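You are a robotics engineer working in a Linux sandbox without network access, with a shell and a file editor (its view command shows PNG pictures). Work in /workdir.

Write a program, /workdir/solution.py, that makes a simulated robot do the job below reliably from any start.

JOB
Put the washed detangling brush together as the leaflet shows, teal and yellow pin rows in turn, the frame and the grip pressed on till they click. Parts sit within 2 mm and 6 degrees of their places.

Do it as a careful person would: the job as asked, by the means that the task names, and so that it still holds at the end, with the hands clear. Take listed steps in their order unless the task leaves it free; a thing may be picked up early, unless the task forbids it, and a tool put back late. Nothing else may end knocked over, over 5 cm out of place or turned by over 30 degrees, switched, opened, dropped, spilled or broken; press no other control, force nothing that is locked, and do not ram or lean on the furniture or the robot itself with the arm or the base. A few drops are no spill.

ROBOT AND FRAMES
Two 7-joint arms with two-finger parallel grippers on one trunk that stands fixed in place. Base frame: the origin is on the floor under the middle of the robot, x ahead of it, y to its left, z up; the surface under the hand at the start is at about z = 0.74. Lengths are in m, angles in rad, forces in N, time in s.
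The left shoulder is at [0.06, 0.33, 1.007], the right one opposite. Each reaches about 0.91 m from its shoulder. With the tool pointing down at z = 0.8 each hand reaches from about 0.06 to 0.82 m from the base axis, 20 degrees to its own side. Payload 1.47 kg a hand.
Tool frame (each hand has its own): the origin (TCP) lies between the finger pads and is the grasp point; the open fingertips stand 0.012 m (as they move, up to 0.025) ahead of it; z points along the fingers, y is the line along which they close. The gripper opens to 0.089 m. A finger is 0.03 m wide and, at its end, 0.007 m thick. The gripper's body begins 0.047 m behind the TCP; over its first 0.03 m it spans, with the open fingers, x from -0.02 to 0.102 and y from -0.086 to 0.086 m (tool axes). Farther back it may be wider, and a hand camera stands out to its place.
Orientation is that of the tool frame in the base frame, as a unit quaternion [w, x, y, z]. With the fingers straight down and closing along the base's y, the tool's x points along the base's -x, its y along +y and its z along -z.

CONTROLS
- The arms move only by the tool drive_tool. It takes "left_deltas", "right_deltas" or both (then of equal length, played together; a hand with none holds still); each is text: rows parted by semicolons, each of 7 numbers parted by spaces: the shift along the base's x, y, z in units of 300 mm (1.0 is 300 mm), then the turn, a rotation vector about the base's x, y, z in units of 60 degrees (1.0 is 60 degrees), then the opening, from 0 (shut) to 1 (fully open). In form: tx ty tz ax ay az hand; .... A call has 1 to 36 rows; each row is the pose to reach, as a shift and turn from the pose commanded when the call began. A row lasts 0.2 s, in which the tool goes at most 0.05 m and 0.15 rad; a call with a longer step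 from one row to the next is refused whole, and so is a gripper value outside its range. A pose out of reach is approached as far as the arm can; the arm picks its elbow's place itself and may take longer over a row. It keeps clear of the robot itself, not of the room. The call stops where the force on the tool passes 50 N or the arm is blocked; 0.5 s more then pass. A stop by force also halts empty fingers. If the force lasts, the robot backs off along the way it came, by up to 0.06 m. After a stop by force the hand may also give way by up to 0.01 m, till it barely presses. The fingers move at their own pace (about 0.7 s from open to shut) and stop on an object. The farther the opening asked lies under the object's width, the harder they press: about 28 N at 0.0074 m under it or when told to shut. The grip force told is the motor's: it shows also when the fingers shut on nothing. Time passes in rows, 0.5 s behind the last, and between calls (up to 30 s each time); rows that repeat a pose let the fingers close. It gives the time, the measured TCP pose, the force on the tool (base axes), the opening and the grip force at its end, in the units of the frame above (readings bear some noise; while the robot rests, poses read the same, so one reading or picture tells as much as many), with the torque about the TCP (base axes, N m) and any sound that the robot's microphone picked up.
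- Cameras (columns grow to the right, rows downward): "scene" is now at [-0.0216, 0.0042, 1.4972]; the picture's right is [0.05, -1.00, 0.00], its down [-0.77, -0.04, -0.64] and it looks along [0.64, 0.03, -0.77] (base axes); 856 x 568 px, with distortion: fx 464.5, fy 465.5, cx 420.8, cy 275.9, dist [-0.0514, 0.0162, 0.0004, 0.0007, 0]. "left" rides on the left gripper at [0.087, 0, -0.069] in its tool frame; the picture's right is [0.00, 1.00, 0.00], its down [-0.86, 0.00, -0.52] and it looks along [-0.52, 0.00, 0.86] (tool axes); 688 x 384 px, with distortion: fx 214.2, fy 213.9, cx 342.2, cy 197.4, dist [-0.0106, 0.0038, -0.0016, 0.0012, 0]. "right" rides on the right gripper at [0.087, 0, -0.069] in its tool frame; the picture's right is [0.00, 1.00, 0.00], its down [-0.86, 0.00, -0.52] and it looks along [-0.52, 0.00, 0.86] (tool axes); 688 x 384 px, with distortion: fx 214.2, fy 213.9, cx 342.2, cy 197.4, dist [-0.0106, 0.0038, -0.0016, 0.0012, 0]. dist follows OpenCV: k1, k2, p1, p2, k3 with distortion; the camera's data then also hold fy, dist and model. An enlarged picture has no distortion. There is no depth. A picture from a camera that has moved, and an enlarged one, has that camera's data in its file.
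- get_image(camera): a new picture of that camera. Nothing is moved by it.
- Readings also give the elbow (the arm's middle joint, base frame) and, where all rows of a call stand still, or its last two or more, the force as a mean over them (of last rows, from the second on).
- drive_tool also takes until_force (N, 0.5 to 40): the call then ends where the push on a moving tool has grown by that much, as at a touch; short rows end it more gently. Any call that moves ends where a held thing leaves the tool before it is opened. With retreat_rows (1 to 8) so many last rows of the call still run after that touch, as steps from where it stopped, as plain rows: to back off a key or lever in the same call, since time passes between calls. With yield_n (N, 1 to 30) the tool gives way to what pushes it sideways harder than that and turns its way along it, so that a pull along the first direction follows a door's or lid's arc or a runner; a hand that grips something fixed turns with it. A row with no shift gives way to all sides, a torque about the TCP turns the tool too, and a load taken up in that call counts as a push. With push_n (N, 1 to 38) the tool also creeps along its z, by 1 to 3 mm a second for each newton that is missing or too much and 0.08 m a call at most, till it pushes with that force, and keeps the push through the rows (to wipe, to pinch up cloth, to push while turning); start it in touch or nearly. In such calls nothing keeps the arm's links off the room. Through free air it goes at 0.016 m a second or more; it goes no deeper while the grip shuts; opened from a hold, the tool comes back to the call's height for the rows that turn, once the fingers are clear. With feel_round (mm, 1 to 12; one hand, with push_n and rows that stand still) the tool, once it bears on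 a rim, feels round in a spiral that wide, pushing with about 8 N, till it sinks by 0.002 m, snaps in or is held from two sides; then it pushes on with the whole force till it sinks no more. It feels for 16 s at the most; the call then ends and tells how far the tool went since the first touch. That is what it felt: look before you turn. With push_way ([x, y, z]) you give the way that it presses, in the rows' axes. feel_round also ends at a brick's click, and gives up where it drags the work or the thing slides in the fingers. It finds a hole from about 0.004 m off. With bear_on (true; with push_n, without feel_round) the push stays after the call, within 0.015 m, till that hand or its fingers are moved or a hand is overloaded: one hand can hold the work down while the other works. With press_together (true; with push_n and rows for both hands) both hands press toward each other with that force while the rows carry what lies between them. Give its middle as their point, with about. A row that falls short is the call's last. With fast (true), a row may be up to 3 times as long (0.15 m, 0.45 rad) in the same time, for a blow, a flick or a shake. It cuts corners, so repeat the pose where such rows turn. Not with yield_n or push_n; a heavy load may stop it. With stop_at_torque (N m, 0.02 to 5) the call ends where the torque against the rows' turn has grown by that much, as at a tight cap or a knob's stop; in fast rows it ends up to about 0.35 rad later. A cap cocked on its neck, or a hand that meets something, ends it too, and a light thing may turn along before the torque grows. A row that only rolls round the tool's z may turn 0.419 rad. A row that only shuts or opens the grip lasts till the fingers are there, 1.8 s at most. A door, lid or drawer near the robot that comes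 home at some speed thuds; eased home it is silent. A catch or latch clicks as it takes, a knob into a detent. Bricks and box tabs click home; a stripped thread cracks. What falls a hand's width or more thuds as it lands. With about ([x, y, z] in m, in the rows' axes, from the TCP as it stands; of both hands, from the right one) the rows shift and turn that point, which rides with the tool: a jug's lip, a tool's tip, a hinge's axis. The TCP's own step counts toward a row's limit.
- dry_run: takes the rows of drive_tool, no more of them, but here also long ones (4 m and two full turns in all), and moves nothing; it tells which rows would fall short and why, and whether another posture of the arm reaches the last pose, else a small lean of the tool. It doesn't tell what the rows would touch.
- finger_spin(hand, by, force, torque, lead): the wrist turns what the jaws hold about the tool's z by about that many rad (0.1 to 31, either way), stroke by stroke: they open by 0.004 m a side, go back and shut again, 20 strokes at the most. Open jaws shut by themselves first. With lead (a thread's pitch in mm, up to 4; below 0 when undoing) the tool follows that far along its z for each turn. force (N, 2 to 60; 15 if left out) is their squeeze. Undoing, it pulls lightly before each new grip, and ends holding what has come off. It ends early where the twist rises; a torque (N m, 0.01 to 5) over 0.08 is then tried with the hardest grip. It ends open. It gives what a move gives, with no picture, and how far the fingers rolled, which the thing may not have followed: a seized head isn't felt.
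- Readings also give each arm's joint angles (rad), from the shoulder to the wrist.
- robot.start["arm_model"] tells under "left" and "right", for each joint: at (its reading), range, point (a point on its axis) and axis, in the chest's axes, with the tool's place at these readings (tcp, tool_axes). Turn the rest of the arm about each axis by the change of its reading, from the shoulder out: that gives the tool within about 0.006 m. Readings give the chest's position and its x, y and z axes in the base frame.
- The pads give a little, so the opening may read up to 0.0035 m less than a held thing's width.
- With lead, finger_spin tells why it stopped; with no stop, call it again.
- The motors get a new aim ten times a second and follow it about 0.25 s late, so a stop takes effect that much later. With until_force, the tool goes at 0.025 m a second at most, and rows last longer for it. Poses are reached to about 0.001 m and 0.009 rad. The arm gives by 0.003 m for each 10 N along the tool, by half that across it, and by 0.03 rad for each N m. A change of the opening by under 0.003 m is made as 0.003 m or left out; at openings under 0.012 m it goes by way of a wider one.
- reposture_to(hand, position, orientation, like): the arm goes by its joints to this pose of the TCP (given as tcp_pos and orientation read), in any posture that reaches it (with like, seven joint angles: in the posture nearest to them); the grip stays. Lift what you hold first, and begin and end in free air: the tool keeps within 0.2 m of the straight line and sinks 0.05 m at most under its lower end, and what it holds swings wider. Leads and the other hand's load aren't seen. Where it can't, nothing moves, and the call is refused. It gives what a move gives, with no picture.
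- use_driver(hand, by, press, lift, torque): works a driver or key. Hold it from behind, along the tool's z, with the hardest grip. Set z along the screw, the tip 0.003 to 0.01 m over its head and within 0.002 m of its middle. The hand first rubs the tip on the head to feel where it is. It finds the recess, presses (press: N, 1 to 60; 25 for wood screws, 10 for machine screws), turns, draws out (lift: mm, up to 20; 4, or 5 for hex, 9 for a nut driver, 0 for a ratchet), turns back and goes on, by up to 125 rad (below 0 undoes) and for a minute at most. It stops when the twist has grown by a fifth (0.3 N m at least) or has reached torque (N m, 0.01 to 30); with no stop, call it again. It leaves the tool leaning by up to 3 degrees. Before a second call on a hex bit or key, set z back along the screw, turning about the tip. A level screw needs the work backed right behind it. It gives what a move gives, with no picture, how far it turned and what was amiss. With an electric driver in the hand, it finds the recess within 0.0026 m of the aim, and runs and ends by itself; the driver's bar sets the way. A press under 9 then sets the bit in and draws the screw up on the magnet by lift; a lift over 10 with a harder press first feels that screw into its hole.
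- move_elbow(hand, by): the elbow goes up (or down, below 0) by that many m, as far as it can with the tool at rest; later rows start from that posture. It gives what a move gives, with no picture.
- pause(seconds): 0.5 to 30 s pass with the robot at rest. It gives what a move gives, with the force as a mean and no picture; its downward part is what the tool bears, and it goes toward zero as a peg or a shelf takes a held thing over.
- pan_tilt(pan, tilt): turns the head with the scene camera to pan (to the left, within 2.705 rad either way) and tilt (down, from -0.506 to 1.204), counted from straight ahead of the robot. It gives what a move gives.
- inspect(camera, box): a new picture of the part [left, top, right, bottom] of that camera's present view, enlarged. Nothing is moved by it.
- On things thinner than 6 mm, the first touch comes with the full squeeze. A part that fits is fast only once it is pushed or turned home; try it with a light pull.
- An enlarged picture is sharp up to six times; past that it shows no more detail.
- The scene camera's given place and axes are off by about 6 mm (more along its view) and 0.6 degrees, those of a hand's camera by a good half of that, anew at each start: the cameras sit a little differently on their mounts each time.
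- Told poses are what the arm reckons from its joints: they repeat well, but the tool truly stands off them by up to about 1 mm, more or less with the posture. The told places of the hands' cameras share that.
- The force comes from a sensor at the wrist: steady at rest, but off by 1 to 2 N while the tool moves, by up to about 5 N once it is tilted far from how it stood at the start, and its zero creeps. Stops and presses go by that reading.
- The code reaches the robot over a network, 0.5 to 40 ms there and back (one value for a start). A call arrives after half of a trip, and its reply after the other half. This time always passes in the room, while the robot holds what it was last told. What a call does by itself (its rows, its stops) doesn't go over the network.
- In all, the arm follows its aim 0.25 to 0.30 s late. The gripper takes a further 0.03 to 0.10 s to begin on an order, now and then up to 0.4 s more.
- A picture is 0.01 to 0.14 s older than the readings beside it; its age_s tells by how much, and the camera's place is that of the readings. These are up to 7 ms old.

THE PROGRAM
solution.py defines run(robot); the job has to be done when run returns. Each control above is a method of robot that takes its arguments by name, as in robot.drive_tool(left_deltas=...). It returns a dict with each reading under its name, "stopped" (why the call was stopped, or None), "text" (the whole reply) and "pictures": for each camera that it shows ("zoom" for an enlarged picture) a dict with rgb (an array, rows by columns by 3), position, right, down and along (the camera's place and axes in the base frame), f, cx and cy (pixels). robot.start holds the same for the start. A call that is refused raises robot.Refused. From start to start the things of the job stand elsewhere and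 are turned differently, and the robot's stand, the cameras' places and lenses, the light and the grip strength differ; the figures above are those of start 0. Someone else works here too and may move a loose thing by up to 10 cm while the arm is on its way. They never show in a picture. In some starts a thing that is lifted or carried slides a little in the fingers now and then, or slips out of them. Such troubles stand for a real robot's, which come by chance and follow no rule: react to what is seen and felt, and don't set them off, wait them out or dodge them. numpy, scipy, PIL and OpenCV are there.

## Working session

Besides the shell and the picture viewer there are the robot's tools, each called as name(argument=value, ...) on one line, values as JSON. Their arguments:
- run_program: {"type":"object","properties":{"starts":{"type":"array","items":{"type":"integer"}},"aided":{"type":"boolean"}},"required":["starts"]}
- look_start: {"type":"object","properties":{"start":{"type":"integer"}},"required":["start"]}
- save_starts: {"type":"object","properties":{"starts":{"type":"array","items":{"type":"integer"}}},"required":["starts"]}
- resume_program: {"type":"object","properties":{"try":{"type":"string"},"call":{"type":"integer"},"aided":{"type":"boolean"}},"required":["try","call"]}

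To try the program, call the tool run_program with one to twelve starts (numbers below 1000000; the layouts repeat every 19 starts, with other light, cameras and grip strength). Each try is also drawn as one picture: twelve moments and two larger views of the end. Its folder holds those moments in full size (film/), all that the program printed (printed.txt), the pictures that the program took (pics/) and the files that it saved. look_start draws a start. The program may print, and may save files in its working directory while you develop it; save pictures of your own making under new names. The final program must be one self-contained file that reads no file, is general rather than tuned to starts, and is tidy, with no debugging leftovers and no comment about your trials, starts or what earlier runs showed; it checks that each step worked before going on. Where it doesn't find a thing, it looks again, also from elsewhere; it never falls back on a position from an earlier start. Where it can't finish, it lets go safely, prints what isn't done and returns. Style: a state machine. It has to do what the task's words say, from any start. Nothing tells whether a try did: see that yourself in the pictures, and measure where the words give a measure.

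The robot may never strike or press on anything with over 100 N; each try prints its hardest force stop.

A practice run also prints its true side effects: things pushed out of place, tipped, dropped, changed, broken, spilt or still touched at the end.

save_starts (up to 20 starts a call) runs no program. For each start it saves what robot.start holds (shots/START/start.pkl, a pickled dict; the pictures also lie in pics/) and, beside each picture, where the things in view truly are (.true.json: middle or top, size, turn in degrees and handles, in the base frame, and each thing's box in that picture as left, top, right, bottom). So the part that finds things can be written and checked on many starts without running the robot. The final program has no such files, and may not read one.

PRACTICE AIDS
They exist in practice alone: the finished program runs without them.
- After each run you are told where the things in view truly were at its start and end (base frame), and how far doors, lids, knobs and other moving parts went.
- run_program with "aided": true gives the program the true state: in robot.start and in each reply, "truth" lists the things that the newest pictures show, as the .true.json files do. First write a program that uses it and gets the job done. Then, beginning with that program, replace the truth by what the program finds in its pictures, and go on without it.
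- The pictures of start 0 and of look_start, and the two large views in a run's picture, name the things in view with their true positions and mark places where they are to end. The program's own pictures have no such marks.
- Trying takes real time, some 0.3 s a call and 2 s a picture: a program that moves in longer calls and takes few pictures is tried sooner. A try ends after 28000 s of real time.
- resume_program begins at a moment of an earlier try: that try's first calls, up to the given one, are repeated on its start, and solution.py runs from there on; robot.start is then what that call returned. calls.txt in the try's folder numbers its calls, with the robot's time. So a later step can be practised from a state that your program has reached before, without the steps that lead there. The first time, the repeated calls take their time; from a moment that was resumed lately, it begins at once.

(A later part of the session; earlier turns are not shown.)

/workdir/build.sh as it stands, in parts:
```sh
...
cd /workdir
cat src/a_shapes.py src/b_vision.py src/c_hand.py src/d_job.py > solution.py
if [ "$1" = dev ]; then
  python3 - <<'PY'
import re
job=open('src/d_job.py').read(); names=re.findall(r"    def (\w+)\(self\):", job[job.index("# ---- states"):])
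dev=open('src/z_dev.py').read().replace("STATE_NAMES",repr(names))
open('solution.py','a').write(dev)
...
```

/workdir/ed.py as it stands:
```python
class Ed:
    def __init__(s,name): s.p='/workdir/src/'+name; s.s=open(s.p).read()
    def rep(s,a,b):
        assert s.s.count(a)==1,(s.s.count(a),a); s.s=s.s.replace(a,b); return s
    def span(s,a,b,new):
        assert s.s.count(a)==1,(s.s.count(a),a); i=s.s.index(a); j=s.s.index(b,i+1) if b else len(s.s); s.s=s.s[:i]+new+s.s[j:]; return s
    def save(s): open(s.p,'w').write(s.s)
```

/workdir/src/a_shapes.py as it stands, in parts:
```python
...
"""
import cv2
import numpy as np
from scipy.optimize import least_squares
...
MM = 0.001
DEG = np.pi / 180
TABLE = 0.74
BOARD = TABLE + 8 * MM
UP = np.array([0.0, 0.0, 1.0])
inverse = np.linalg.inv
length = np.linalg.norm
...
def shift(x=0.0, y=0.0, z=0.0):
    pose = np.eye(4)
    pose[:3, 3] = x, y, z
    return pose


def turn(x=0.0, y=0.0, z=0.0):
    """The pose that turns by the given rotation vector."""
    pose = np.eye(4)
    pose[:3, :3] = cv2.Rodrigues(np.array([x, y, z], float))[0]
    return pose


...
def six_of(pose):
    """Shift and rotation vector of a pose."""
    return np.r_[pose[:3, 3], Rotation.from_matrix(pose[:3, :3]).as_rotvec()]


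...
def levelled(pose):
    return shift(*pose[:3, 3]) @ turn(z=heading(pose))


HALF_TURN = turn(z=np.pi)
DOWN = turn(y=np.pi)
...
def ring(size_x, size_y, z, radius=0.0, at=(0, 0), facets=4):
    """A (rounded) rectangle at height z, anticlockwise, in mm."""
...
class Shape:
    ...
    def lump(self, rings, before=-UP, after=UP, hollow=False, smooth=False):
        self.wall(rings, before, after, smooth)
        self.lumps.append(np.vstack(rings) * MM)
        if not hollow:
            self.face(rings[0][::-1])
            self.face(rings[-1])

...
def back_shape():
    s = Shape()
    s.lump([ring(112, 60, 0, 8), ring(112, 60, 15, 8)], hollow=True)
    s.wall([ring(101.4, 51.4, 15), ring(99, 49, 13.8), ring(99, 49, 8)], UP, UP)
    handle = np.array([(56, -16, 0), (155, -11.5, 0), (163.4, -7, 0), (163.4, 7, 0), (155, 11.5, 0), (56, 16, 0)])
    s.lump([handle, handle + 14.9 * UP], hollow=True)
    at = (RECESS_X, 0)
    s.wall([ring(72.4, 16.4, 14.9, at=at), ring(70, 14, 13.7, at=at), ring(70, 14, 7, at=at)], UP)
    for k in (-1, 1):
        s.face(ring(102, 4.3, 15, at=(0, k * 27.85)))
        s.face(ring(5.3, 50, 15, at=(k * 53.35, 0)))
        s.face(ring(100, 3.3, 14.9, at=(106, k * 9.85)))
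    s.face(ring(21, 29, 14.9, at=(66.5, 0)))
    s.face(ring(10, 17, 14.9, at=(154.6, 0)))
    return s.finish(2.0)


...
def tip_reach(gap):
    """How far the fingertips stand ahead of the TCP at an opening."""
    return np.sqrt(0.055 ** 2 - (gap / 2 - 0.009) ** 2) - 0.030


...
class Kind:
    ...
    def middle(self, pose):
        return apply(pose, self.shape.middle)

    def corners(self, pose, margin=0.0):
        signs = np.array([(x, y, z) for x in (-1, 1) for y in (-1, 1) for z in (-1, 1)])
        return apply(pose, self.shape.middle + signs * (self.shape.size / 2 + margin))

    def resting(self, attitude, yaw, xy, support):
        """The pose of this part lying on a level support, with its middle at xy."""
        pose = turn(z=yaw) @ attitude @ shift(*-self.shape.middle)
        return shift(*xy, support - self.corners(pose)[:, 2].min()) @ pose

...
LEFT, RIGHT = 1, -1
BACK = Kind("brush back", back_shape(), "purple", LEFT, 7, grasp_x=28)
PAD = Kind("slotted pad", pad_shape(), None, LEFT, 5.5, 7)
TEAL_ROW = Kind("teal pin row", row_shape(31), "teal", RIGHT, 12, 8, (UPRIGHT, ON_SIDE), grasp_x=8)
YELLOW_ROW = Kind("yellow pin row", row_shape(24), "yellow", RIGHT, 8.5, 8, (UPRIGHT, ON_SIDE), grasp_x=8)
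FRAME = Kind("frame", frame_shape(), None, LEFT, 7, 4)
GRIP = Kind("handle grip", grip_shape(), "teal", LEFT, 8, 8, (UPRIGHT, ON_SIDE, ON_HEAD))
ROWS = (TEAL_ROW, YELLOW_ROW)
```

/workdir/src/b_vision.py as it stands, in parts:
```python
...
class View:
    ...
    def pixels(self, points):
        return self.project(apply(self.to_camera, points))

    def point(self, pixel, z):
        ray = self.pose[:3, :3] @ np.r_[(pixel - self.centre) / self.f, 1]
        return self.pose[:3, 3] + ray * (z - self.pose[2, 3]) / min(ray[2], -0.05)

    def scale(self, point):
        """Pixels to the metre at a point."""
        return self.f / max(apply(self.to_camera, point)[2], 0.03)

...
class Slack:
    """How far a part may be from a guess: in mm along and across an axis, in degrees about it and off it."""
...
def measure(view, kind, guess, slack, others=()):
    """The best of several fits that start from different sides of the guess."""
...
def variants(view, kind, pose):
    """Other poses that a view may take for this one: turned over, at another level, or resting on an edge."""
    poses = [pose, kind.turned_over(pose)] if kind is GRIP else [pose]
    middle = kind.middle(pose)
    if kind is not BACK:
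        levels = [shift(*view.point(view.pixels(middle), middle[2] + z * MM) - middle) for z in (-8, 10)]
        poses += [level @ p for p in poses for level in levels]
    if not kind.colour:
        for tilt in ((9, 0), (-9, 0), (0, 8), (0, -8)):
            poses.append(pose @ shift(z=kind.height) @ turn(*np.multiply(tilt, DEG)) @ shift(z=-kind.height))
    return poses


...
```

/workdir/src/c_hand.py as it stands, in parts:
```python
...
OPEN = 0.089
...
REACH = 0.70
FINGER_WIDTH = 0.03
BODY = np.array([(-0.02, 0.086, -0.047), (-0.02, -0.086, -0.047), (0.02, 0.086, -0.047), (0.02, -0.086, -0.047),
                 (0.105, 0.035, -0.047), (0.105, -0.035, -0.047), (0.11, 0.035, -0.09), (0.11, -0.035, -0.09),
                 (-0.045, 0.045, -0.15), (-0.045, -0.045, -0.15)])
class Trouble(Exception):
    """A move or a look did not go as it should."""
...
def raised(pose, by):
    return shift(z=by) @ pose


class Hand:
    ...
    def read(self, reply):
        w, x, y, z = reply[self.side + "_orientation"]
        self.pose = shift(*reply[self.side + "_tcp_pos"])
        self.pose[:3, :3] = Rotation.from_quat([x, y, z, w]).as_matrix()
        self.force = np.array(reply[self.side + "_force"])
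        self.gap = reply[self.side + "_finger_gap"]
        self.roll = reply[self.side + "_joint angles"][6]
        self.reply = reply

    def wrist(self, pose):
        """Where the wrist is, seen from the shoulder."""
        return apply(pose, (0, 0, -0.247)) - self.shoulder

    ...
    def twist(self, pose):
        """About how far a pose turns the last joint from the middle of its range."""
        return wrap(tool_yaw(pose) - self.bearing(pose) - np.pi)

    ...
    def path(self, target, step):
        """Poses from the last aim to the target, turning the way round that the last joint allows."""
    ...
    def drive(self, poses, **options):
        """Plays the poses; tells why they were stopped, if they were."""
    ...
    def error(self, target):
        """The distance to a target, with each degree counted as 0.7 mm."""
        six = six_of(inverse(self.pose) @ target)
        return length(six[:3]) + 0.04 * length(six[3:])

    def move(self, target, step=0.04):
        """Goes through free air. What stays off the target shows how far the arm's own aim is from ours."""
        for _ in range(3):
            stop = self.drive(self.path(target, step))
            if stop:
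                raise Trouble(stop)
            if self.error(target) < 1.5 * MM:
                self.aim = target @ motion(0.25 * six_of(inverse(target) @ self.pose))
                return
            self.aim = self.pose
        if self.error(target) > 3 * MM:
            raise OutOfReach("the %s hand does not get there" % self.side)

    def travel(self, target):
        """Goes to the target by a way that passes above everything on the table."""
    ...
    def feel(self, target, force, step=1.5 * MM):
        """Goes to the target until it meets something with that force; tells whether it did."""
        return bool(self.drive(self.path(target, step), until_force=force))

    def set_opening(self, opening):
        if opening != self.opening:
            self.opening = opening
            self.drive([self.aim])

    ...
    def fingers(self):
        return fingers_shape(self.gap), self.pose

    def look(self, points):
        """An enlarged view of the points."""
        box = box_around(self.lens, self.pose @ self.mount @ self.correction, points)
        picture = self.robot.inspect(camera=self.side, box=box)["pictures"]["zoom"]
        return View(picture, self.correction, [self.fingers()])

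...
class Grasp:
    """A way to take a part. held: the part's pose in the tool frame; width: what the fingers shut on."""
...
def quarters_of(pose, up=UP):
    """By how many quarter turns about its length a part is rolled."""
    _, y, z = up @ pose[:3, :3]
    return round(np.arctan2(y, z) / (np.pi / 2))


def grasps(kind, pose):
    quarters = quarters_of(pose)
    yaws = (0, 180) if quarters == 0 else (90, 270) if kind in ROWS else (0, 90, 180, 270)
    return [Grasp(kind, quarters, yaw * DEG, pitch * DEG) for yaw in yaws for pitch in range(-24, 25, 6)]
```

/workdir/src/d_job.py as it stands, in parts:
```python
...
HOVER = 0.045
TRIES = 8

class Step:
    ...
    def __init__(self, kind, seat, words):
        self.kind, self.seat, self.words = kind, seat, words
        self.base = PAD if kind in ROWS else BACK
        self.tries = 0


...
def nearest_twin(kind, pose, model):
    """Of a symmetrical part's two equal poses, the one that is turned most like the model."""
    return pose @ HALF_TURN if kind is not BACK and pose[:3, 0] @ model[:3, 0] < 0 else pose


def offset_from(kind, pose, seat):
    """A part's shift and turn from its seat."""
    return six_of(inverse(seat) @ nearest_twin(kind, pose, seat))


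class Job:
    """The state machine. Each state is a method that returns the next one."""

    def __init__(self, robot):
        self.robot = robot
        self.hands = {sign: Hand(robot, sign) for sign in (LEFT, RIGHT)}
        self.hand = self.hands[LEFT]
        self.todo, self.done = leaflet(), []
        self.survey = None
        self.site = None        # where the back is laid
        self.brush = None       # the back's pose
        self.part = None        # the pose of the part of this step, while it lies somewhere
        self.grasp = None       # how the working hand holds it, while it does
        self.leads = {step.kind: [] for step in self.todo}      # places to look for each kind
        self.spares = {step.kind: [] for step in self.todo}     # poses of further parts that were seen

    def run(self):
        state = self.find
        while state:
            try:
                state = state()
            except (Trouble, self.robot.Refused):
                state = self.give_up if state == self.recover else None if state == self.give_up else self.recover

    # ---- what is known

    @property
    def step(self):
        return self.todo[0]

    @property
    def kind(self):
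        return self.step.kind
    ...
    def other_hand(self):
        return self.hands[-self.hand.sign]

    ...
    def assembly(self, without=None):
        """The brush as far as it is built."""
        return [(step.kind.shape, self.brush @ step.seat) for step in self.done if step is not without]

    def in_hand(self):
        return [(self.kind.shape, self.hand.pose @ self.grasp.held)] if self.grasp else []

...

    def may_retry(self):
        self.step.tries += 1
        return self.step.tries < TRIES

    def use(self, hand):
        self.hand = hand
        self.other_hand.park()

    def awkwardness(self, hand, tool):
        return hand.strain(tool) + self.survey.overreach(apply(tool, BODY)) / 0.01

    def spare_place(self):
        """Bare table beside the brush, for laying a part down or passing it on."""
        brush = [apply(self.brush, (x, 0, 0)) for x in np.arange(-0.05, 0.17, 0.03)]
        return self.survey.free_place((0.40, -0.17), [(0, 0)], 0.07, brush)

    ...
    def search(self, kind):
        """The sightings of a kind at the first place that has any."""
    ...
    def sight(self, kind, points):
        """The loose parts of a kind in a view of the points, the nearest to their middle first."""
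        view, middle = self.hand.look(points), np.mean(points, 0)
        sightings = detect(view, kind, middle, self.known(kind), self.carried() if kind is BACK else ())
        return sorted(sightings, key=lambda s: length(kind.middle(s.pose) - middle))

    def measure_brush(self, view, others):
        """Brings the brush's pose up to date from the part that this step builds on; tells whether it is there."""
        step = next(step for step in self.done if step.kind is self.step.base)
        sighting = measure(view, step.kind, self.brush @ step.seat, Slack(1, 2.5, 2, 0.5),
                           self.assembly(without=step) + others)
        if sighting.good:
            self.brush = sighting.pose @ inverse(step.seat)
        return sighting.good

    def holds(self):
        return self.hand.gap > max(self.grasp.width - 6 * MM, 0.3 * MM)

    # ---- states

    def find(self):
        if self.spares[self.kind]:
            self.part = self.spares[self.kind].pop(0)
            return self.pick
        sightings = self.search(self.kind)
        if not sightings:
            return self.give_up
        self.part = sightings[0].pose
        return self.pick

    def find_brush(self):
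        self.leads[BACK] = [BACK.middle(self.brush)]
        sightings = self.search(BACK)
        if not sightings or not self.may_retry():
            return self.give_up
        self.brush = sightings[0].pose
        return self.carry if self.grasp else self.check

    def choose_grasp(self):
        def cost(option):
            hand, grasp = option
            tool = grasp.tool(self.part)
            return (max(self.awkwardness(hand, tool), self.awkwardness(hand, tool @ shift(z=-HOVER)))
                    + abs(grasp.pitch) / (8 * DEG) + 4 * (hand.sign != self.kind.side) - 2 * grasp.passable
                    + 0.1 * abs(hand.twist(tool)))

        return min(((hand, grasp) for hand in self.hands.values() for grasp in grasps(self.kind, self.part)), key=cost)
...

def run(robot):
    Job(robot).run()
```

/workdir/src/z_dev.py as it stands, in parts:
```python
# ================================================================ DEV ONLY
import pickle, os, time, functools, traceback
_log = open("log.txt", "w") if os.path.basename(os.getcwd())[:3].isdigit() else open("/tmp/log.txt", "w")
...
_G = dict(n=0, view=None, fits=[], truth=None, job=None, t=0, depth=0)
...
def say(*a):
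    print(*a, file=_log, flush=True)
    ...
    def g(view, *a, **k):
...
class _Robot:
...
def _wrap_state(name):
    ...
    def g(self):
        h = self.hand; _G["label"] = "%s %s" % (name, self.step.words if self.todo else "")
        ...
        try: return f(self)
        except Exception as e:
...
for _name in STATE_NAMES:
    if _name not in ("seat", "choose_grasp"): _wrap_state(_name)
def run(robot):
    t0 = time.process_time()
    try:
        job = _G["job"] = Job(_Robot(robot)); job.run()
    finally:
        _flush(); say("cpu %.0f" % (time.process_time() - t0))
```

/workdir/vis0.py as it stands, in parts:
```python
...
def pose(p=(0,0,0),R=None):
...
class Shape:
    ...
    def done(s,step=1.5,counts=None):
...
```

```bash
cd /workdir && python3 - <<'E'
from ed import Ed
a=Ed('a_shapes.py')
a.rep("ring(112, 60, 0, 8), ring(112, 60, 15, 8)], hollow","ring(111, 59, 0, 8), ring(112, 60, 15, 8)], hollow")
a.rep("s.lump([handle, handle + 14.9 * UP], hollow=True)","s.lump([handle - np.sign(handle) * (0, 0.5, 0), handle + 14.9 * UP], hollow=True)")
a.rep('"purple", LEFT, 7, grasp_x=28)','"purple", LEFT, 10, grasp_x=28)')
a.rep('RIGHT, 8.5, 8,','RIGHT, 7.8, 8,')
a.rep('"teal", LEFT, 8, 8,','"teal", LEFT, 8.5, 7,')
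a.save()
b=Ed('b_vision.py')
b.rep('''    def scale(self, point):''','''    def moved_along_sight(self, point, rise):
        """The shift that changes a point's height but not its place in the picture."""
        return shift(*self.point(self.pixels(point), point[2] + rise) - point)

    def scale(self, point):''')
b.rep('''    middle = kind.middle(pose)
    if kind is not BACK:
        levels = [shift(*view.point(view.pixels(middle), middle[2] + z * MM) - middle) for z in (-8, 10)]
        poses += [level @ p for p in poses for level in levels]
''','''    levels = [view.moved_along_sight(kind.middle(pose), z * MM) for z in ((-6, 6) if kind is BACK else (-8, 10))]
    poses += [level @ p for p in poses for level in levels]
''')
b.save()
c=Ed('c_hand.py')
c.rep('''            stop = self.drive(self.path(target, step))
            if stop:
                raise Trouble(stop)
            if self.error''','''            stop = self.drive(self.path(target, step))
            if stop and not (self.opening and "left the tool" in stop):
                raise Trouble(stop)
            if self.error''')
c.rep('''        self.reply = reply
''','''        self.reply = reply

    def heard_click(self):
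        return any(word in str(self.reply.get("heard")) for word in ("snap", "click"))
''')
c.save()
d=Ed('d_job.py')
d.rep("TRIES = 8","TRIES = 12\nPUSHES = (30, 40, 40, None)     # the forces to try for a click; the last is the arm's own limit")
d.rep('''        self.tries = 0
''','''        self.tries = self.pushes = 0
        self.loose = kind in (FRAME, GRIP)      # till it has clicked
''')
d.rep('''class Job:''','''def sits_at(kind, pose, seat):
    offset = offset_from(kind, pose, seat)
    return length(offset[:2]) < 2 * MM and abs(offset[2]) < 3 * MM and length(offset[3:]) < 5 * DEG


class Job:''')
d.span('''        self.leads = {step''','''    # ---- what is known''','''        self.placed = False     # whether it has been let go in its seat
        self.leads = {step.kind: [] for step in self.todo}      # places to look for each kind
        self.spares = {step.kind: [] for step in self.todo}     # poses of further parts that were seen

    def run(self):
        state = self.find
        while state:
            try:
                state = state()
            except (Trouble, self.robot.Refused):
                state = self.retry(self.recover)
        self.leave()

    def retry(self, state):
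        """The state to go on with after a setback, as long as this step has tries left."""
        self.step.tries += 1
        return state if self.step.tries < TRIES else None

    def leave(self):
        """Lays down what is held, clears the hands away and tells what is left to do."""
        actions = [self.put_aside, self.open_hands] if self.grasp else []
        for action in actions + [self.hand.park, self.other_hand.park]:
            with suppress(Trouble, self.robot.Refused):
                action()
        if self.todo:
            print("Not done: " + "; ".join(step.words for step in self.todo))

''')
d.rep('''    def may_retry(self):
        self.step.tries += 1
        return self.step.tries < TRIES

''','')
d.span('''    def measure_brush(self''','''def run(robot)''','''    def measure_brush(self, view, others):
        """Brings the brush's pose up to date from the part that this step builds on; tells whether it is there."""
        step = next(step for step in self.done if step.kind is self.step.base)
        guess = levelled(shift(z=TABLE - self.brush[2, 3]) @ self.brush) @ step.seat
        sighting = measure(view, step.kind, guess, Slack(1, 2.5, 2, 0.4), self.assembly(without=step) + others)
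        if sighting.good:
            self.brush = sighting.pose @ inverse(step.seat)
        return sighting.good

    # ---- handling

    def holds(self):
        return self.hand.gap > max(self.grasp.width - 6 * MM, 0.3 * MM)

    def choose_grasp(self):
        def cost(option):
            hand, grasp = option
            tool = grasp.tool(self.part)
            return (max(self.awkwardness(hand, tool), self.awkwardness(hand, tool @ shift(z=-HOVER)))
                    + abs(grasp.pitch) / (8 * DEG) + 4 * (hand.sign != self.kind.side) - 2 * grasp.passable
                    + 0.1 * abs(hand.twist(tool)))

        return min(((hand, grasp) for hand in self.hands.values() for grasp in grasps(self.kind, self.part)), key=cost)

    def seat(self):
        """Where the held part belongs, turned the way that suits the arm."""
        seat = self.brush @ self.step.seat
        return min((seat, seat @ HALF_TURN), key=lambda s: abs(self.hand.twist(self.grasp.tool(s))))

    def put_aside(self):
        """Sets the held part down on bare table; one that lies on its side, the way round that suits a hand-over."""
        hand, kind, grasp = self.hand, self.kind, self.grasp
        if kind is BACK:
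            self.part = self.site
        else:
            attitude = turn(x=quarters_of(grasp.held, -UP) * np.pi / 2)
            options = [kind.resting(attitude, yaw, self.spare_place(), TABLE) for yaw in (0, np.pi)]
            self.part = min(options, key=lambda p: 10 * p[1, 2] * hand.sign + abs(hand.twist(grasp.tool(p))))
        tool = grasp.tool(self.part)
        hand.travel(raised(tool, 0.015))
        hand.feel(raised(tool, -8 * MM), 4)

    def release(self, opening):
        self.hand.set_opening(min(opening, OPEN))
        self.grasp = None
        self.hand.move(self.hand.aim @ shift(z=-0.025), 0.008)

    def open_hands(self):
        self.release(self.grasp.width + 0.02)

    # ---- states

    def find(self):
        self.placed = False
        if self.spares[self.kind]:
            self.part = self.spares[self.kind].pop(0)
            return self.pick
        sightings = self.search(self.kind)
        if not sightings:
            return None
        self.part = sightings[0].pose
        return self.pick

    def find_brush(self):
        self.leads[BACK] = [BACK.middle(self.brush)]
        sightings = self.search(BACK)
        if not sightings:
            return None
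        self.brush = sightings[0].pose
        return self.retry(self.carry if self.grasp else self.check)

    def pick(self):
        kind = self.kind
        if kind is not BACK and sits_at(kind, self.part, self.brush @ self.step.seat):
            return self.retry(self.check)
        hand, grasp = self.choose_grasp()
        self.use(hand)
        hand.opening = OPEN
        hand.travel(grasp.tool(self.part) @ shift(z=-HOVER))
        self.leads[kind] = [kind.middle(self.part)]
        sightings = self.sight(kind, kind.corners(self.part, 0.012))
        if not sightings:
            return self.retry(self.find)
        self.spares[kind] = [s.pose for s in sightings[1:] if s.good]
        expected, self.part = self.part, nearest_twin(kind, sightings[0].pose, self.part)
        change = six_of(inverse(expected) @ self.part)
        if length(change[:3]) > 0.02 or length(change[3:]) > 20 * DEG:
            return self.retry(self.pick)
        hand.opening = min(grasp.width + 0.018, OPEN)
        hand.move(grasp.tool(self.part) @ shift(z=-grasp.bite - 6 * MM), 0.012)
        view = hand.look(kind.corners(self.part, 0.008))
        sighting = measure(view, kind, self.part, Slack(1.5, 2, 2, 1.5), self.assembly())
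        if not sighting.good or length(kind.middle(sighting.pose) - kind.middle(self.part)) > 3 * MM:
            return self.retry(self.pick)
        self.part = sighting.pose
        if kind is BACK:
            self.part = view.moved_along_sight(self.part[:3, 3], TABLE - kind.corners(self.part)[:, 2].min()) @ self.part
        tool = grasp.tool(self.part)
        if hand.feel(tool, 6) and hand.error(tool) > 2.5 * MM:
            raise Trouble("the fingers meet something")
        hand.set_opening(0.0)
        self.grasp = grasp
        grasp.held = inverse(hand.pose) @ self.part
        if not self.holds() or hand.gap > grasp.width + 2 * MM:
            return self.retry(self.let_go)
        hand.move(raised(hand.aim, 0.02), 0.005)
        return self.carry

    def carry(self):
        if not self.holds():
            return self.let_go
        if self.kind is not BACK and self.grasp.upright:
            return self.align
        return self.hand_over if self.grasp.passable else self.lay_down

    def lay_down(self):
        self.put_aside()
        if not self.holds():
            return self.retry(self.let_go)
        self.open_hands()
        return self.calibrate if self.kind is BACK else self.pick

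    def let_go(self):
        self.leads[self.kind], self.spares[self.kind] = [np.r_[self.hand.pose[:2, 3], BOARD]], []
        self.open_hands()
        return self.find

    def calibrate(self):
        for hand in (self.hand, self.other_hand):
            self.use(hand)
            hand.set_opening(OPEN)
            self.brush = hand.calibrate(self.part)
            if self.brush is None:
                self.leads[BACK] = [BACK.middle(self.part)]
                return self.retry(self.find)
        return self.next_step

    def hand_over(self):
        giver, taker, kind = self.hand, self.other_hand, self.kind
        tool = turn(x=-giver.sign * np.pi / 4) @ turn(z=-giver.sign * np.pi / 2) @ DOWN
        tool = shift(*np.r_[self.spare_place(), TABLE + 0.09] - kind.middle(tool @ self.grasp.held)) @ tool
        giver.travel(tool)
        if not self.holds():
            return self.retry(self.let_go)
        part = giver.pose @ self.grasp.held
        options = [Grasp(kind, quarters_of(part, -tool[:3, 0]), yaw) for yaw in (0, np.pi)]
        grasp = min(options, key=lambda g: abs(taker.twist(g.tool(part))))
        taker.set_opening(grasp.width + 0.04)
        taker.travel(grasp.tool(part) @ shift(z=-0.08))
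        taker.move(grasp.tool(part) @ shift(z=-0.035), 0.015)
        view = taker.look(kind.corners(part, 0.012))
        sighting = measure(view, kind, part, Slack(1.5, 3, 8, 1.5, tool[:3, 1]), [giver.fingers()])
        if not sighting.good:
            raise Trouble("the part is not seen in the other hand")
        target = grasp.tool(sighting.pose)
        taker.opening = grasp.width + 0.012
        taker.move(target @ shift(z=-grasp.bite - 4 * MM), 0.01)
        if taker.feel(target, 5):
            raise Trouble("the fingers meet something")
        taker.set_opening(0.0)
        grasp.held = inverse(taker.pose) @ sighting.pose
        self.release(self.grasp.width + 0.014)
        giver.move(giver.aim @ shift(z=-0.04), 0.02)
        self.grasp = grasp
        self.use(taker)
        return self.carry

    def align(self):
        hand, kind, grasp = self.hand, self.kind, self.grasp
        held = grasp.held
        for height in (0.038, kind.depth + 5 * MM):
            seat = self.seat()
            hand.travel(grasp.tool(raised(seat, height)))
            if not self.holds():
                return self.retry(self.let_go)
            part = hand.pose @ held
            base = self.step.base.corners(self.brush) if kind is not GRIP else kind.corners(seat, 0.02)
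            view = hand.look(np.vstack([kind.corners(part, 0.006), base]))
            still, slid = (measure(view, kind, part, Slack(0.7, across, about, 0.7, hand.pose[:3, 1]), self.assembly())
                           for across, about in ((0.5, 0.7), (3, 6)))
            sighting = slid if slid.score > still.score + 0.08 else still
            if not sighting.good:
                return self.retry(self.lay_down)
            grasp.held = inverse(hand.pose) @ sighting.pose
            if not self.measure_brush(view, self.in_hand()):
                return self.find_brush
        return self.insert

    def insert(self):
        hand, kind, grasp, seat = self.hand, self.kind, self.grasp, self.seat()
        hand.move(grasp.tool(raised(seat, kind.depth + 2 * MM)), 0.005)
        end = grasp.tool(seat)
        if kind is YELLOW_ROW:
            end[2, 3] = seat[2, 3] + TEAL_ROW.height - FINGER_STEP + tip_reach(hand.gap)
        hand.feel(raised(end, -2 * MM), 8)
        if hand.pose[2, 3] - end[2, 3] > (1.5 * MM if kind is YELLOW_ROW else kind.depth - 1 * MM):
            hand.move(raised(hand.aim, 0.012), 0.005)
            return self.retry(self.lay_down if self.step.tries % 2 else self.align)
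        self.placed = True
        self.release(hand.gap + (4 * MM if kind in ROWS else 0.012))
        return self.check

    def check(self):
        hand, kind, step = self.hand, self.kind, self.step
        self.placed = True
        seat = self.brush @ step.seat
        hand.opening = OPEN
        hand.travel(self.tool_over(seat, kind.height + 0.02 + tip_reach(OPEN)))
        view = hand.look(kind.corners(seat, 0.02))
        if not self.measure_brush(view, [(kind.shape, seat)]):
            return self.find_brush
        sighting = measure(view, kind, self.brush @ step.seat, Slack(2, 1.6, 3, 3), self.assembly())
        if not (sighting.good and sits_at(kind, sighting.pose, self.brush @ step.seat)):
            self.leads[kind], self.spares[kind] = [kind.middle(seat)], []
            return self.retry(self.find)
        return self.press if step.loose else self.next_step

    def press(self):
        hand, kind, step = self.hand, self.kind, self.step
        if step.pushes == len(PUSHES):
            return None
        opening = 0.048 if kind is FRAME else 0.0
        tool = self.tool_over(self.brush @ step.seat, kind.height + tip_reach(opening))
        hand.set_opening(opening)
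        hand.move(raised(tool, 6 * MM), 0.008)
        force, step.pushes = PUSHES[step.pushes], step.pushes + 1
        hand.drive(hand.path(raised(tool, -0.029), 1 * MM), **{"until_force": force} if force else {})
        step.loose = not hand.heard_click()
        hand.move(raised(hand.aim, 0.025), 0.008)
        return self.check

    def next_step(self):
        self.done.append(self.todo.pop(0))
        return self.find if self.todo else None

    def recover(self):
        hand = self.hand
        if self.grasp and not self.holds():
            return self.let_go
        hand.drive(hand.path(raised(hand.aim, 0.03), 0.01))
        return self.carry if self.grasp else self.check if self.placed else self.find


''')
d.rep('''    def put_aside(self):''','''    def tool_over(self, seat, height):
        """The tool pointing down above a seat, its fingers closing across the part."""
        tools = [pose @ shift(z=height) @ DOWN for pose in (seat, seat @ HALF_TURN)]
        return min(tools, key=lambda tool: abs(self.hand.twist(tool)))

    def put_aside(self):''')
d.save()
Ed('c_hand.py').rep("FINGER_WIDTH = 0.03\n","FINGER_WIDTH = 0.03\nFINGER_STEP = 8 * MM        # this far from its tip a finger gets too thick to go between two rows\n").save()
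Ed('a_shapes.py').rep('import cv2\n','from contextlib import suppress\n\nimport cv2\n').save()
z=Ed('z_dev.py')
z.rep('''    if _name not in ("seat", "choose_grasp"): _wrap_state(_name)''','''    _wrap_state(_name)''')
z.rep("job = _G[\"job\"] = Job(_Robot(robot)); job.run()","job = _G[\"job\"] = Job(_Robot(robot))\n        if ONLY: job.todo = [s for s in job.todo if s.kind.name.split()[-1] in ONLY]\n        job.run()\n        say('END todo', [s.words for s in job.todo])")
z.rep("import pickle,","ONLY = ONLY_LIST\nimport pickle,")
z.save()
E
sed -i 's|dev=open(.src/z_dev.py.).read().replace("STATE_NAMES",repr(names))|dev=open("src/z_dev.py").read().replace("STATE_NAMES",repr(names)).replace("ONLY_LIST",repr(os.environ.get("ONLY","").split()))|; s|^import re$|import re,os|' build.sh && ONLY="back grip" ./build.sh dev && grep -n "^ONLY" solution.py; python3 lay.py 2>/dev/null | head -30
```

```text
1486 solution.py
1380:ONLY = ['back', 'grip']
== 0 [0.4321, 0.1669, 1.0285] [0.3827, -0.2608, 1.0848] [0.052, 0.878] [0.0001, 0.0001, 1.0069] [-0.0216  0.0042  1.4972]
    brush back [0.582, 0.053, 0.748] [0.219, 0.06, 0.015] -141.0 0 [0.74, 0.755]
    slotted pad [0.479, 0.253, 0.753] [0.098, 0.048, 0.011] 159.0 0 [0.748, 0.759]
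    long pin row [0.524, -0.135, 0.763] [0.005, 0.042, 0.031] -91.0 0 [0.748, 0.779]
    short pin row [0.624, -0.137, 0.76] [0.005, 0.042, 0.024] -91.0 0 [0.748, 0.772]
    long pin row [0.523, -0.19, 0.763] [0.005, 0.042, 0.031] -91.0 0 [0.748, 0.779]
    short pin row [0.623, -0.192, 0.76] [0.005, 0.042, 0.024] -91.0 0 [0.748, 0.772]
    long pin row [0.522, -0.245, 0.763] [0.005, 0.042, 0.031] -91.0 0 [0.748, 0.779]
    short pin row [0.621, -0.247, 0.76] [0.005, 0.042, 0.024] -91.0 0 [0.748, 0.772]
    long pin row [0.52, -0.3, 0.763] [0.005, 0.042, 0.031] -91.0 0 [0.748, 0.779]
    grey frame [0.585, 0.314, 0.759] [0.112, 0.06, 0.009] -82.0 0 [0.755, 0.764]
    handle grip [0.729, 0.314, 0.755] [0.069, 0.013, 0.016] -164.0 90 [0.748, 0.761]
    parts board [0.57, 0.342, 0.747] [0.27, 0.31, 0.015] -82.0 0 [0.74, 0.755]
    parts board [0.612, -0.227, 0.747] [0.27, 0.31, 0.015] -91.0 0 [0.74, 0.755]
== 1 [0.4326, 0.1649, 1.0424] [0.4233, -0.1871, 1.0042] [0.192, 0.902] [0.0002, 0.0001, 1.0071] [-0.0245  0.0151  1.4952]
    brush back [0.595, 0.172, 0.748] [0.219, 0.06, 0.015] 164.0 0 [0.74, 0.755]
    slotted pad [0.402, 0.268, 0.75] [0.098, 0.048, 0.011] -95.0 9 [0.74, 0.76]
    long pin row [0.494, -0.114, 0.763] [0.005, 0.042, 0.031] -93.0 0 [0.748, 0.779]
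    short pin row [0.594, -0.12, 0.76] [0.005, 0.042, 0.024] -93.0 0 [0.748, 0.772]
    long pin row [0.491, -0.169, 0.763] [0.005, 0.042, 0.031] -93.0 0 [0.748, 0.779]
    short pin row [0.591, -0.175, 0.76] [0.005, 0.042, 0.024] -93.0 0 [0.748, 0.772]
    long pin row [0.488, -0.224, 0.763] [0.005, 0.042, 0.031] -93.0 0 [0.748, 0.779]
    short pin row [0.588, -0.23, 0.76] [0.005, 0.042, 0.024] -93.0 0 [0.748, 0.772]
    long pin row [0.485, -0.279, 0.763] [0.005, 0.042, 0.031] -93.0 0 [0.748, 0.779]
    grey frame [0.586, 0.376, 0.759] [0.112, 0.06, 0.009] -89.0 0 [0.755, 0.764]
    handle grip [0.714, 0.379, 0.755] [0.069, 0.013, 0.016] 31.0 90 [0.748, 0.761]
    parts board [0.579, -0.209, 0.747] [0.27, 0.31, 0.015] -93.0 0 [0.74, 0.755]
    parts board [0.576, 0.406, 0.747] [0.27, 0.31, 0.015] -89.0 0 [0.74, 0.755]
== 2 [0.4309, 0.1691, 1.0625] [0.4366, -0.154, 0.9917] [0.169, 0.798] [-0.0, 0.0001, 1.007] [-0.0183  0.0143  1.5039]
    brush back [0.558, 0.183, 0.748] [0.219, 0.06, 0.015] -159.0 0 [0.74, 0.755]
```

run_program(starts=[0,1,8], aided=true)

```text
start 0: the program ran to its end; ended at 179 s after 116 calls; force stops 0; side effects: none; picture: runs/016_start0/film.png
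truly, at the start (base frame, m): brush back middle [0.582, 0.053, 0.748], turned -141.0 degrees; slotted pad middle [0.479, 0.253, 0.753], turned 159.0 degrees; long pin row middle [0.524, -0.135, 0.763], turned -91.0 degrees; short pin row middle [0.624, -0.137, 0.76], turned -91.0 degrees; long pin row middle [0.523, -0.19, 0.763], turned -91.0 degrees; short pin row middle [0.623, -0.192, 0.76], turned -91.0 degrees; long pin row middle [0.522, -0.245, 0.763], turned -91.0 degrees; short pin row middle [0.621, -0.247, 0.76], turned -91.0 degrees; long pin row middle [0.52, -0.3, 0.763], turned -91.0 degrees; grey frame middle [0.585, 0.314, 0.759], turned -82.0 degrees; handle grip middle [0.729, 0.314, 0.755], turned -164.0 degrees; parts board middle [0.57, 0.342, 0.747], turned -82.0 degrees; parts board middle [0.612, -0.227, 0.747], turned -91.0 degrees
truly, at the end (base frame, m): brush back middle [0.377, 0.061, 0.748], turned 91.0 degrees; slotted pad middle [0.479, 0.253, 0.753], turned 159.0 degrees; long pin row middle [0.524, -0.135, 0.763], turned -91.0 degrees; short pin row middle [0.624, -0.137, 0.76], turned -91.0 degrees; long pin row middle [0.523, -0.19, 0.763], turned -91.0 degrees; short pin row middle [0.623, -0.192, 0.76], turned -91.0 degrees; long pin row middle [0.522, -0.245, 0.763], turned -91.0 degrees; short pin row middle [0.621, -0.247, 0.76], turned -91.0 degrees; long pin row middle [0.52, -0.3, 0.763], turned -91.0 degrees; grey frame middle [0.585, 0.314, 0.759], turned -82.0 degrees; handle grip middle [0.376, 0.121, 0.756], turned 91.0 degrees; folded teal t-shirt middle [0.453, 0.746, 0.769], turned -89.0 degrees; folded grey t-shirt middle [0.47, 0.751, 0.749], turned -91.0 degrees

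start 1: the program ran to its end; ended at 207 s after 140 calls; force stops 0; side effects: none; picture: runs/016_start1/film.png
truly, at the start (base frame, m): brush back middle [0.595, 0.172, 0.748], turned 164.0 degrees; slotted pad middle [0.402, 0.268, 0.75], turned -95.0 degrees; long pin row middle [0.494, -0.114, 0.763], turned -93.0 degrees; short pin row middle [0.594, -0.12, 0.76], turned -93.0 degrees; long pin row middle [0.491, -0.169, 0.763], turned -93.0 degrees; short pin row middle [0.591, -0.175, 0.76], turned -93.0 degrees; long pin row middle [0.488, -0.224, 0.763], turned -93.0 degrees; short pin row middle [0.588, -0.23, 0.76], turned -93.0 degrees; long pin row middle [0.485, -0.279, 0.763], turned -93.0 degrees; grey frame middle [0.586, 0.376, 0.759], turned -89.0 degrees; handle grip middle [0.714, 0.379, 0.755], turned 31.0 degrees; parts board middle [0.579, -0.209, 0.747], turned -93.0 degrees; parts board middle [0.576, 0.406, 0.747], turned -89.0 degrees
truly, at the end (base frame, m): brush back middle [0.369, 0.055, 0.748], turned 90.0 degrees; slotted pad middle [0.402, 0.268, 0.75], turned -95.0 degrees; long pin row middle [0.494, -0.114, 0.763], turned -93.0 degrees; short pin row middle [0.594, -0.12, 0.76], turned -93.0 degrees; long pin row middle [0.491, -0.169, 0.763], turned -93.0 degrees; short pin row middle [0.591, -0.175, 0.76], turned -93.0 degrees; long pin row middle [0.488, -0.224, 0.763], turned -93.0 degrees; short pin row middle [0.588, -0.23, 0.76], turned -93.0 degrees; long pin row middle [0.485, -0.279, 0.763], turned -93.0 degrees; grey frame middle [0.586, 0.376, 0.759], turned -89.0 degrees; handle grip middle [0.369, 0.114, 0.756], turned 90.0 degrees; folded teal t-shirt middle [0.453, 0.796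, 0.769], turned -89.0 degrees; folded grey t-shirt middle [0.47, 0.801, 0.749], turned -91.0 degrees

start 8: the program ran to its end; ended at 244 s after 170 calls; force stops 0; side effects: none; picture: runs/016_start8/film.png
truly, at the start (base frame, m): brush back middle [0.564, 0.164, 0.748], turned -138.0 degrees; slotted pad middle [0.477, 0.375, 0.753], turned -164.0 degrees; long pin row middle [0.507, -0.023, 0.763], turned -90.0 degrees; short pin row middle [0.607, -0.024, 0.76], turned -90.0 degrees; long pin row middle [0.507, -0.078, 0.763], turned -90.0 degrees; short pin row middle [0.607, -0.079, 0.76], turned -90.0 degrees; long pin row middle [0.506, -0.133, 0.763], turned -90.0 degrees; short pin row middle [0.606, -0.134, 0.76], turned -90.0 degrees; long pin row middle [0.506, -0.188, 0.763], turned -90.0 degrees; grey frame middle [0.603, 0.462, 0.759], turned -82.0 degrees; handle grip middle [0.652, 0.524, 0.755], turned -96.0 degrees; parts board middle [0.597, -0.114, 0.747], turned -90.0 degrees; parts board middle [0.589, 0.491, 0.747], turned -82.0 degrees; leaflet middle [0.893, 0.204, 0.873], turned -89.0 degrees
truly, at the end (base frame, m): brush back middle [0.377, 0.049, 0.748], turned 91.0 degrees; slotted pad middle [0.477, 0.375, 0.753], turned -164.0 degrees; long pin row middle [0.507, -0.023, 0.763], turned -90.0 degrees; short pin row middle [0.607, -0.024, 0.76], turned -90.0 degrees; long pin row middle [0.507, -0.078, 0.763], turned -90.0 degrees; short pin row middle [0.607, -0.079, 0.76], turned -90.0 degrees; long pin row middle [0.506, -0.133, 0.763], turned -90.0 degrees; short pin row middle [0.606, -0.134, 0.76], turned -90.0 degrees; long pin row middle [0.506, -0.188, 0.763], turned -90.0 degrees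; grey frame middle [0.603, 0.462, 0.759], turned -82.0 degrees; handle grip middle [0.376, 0.108, 0.756], turned 91.0 degrees
```

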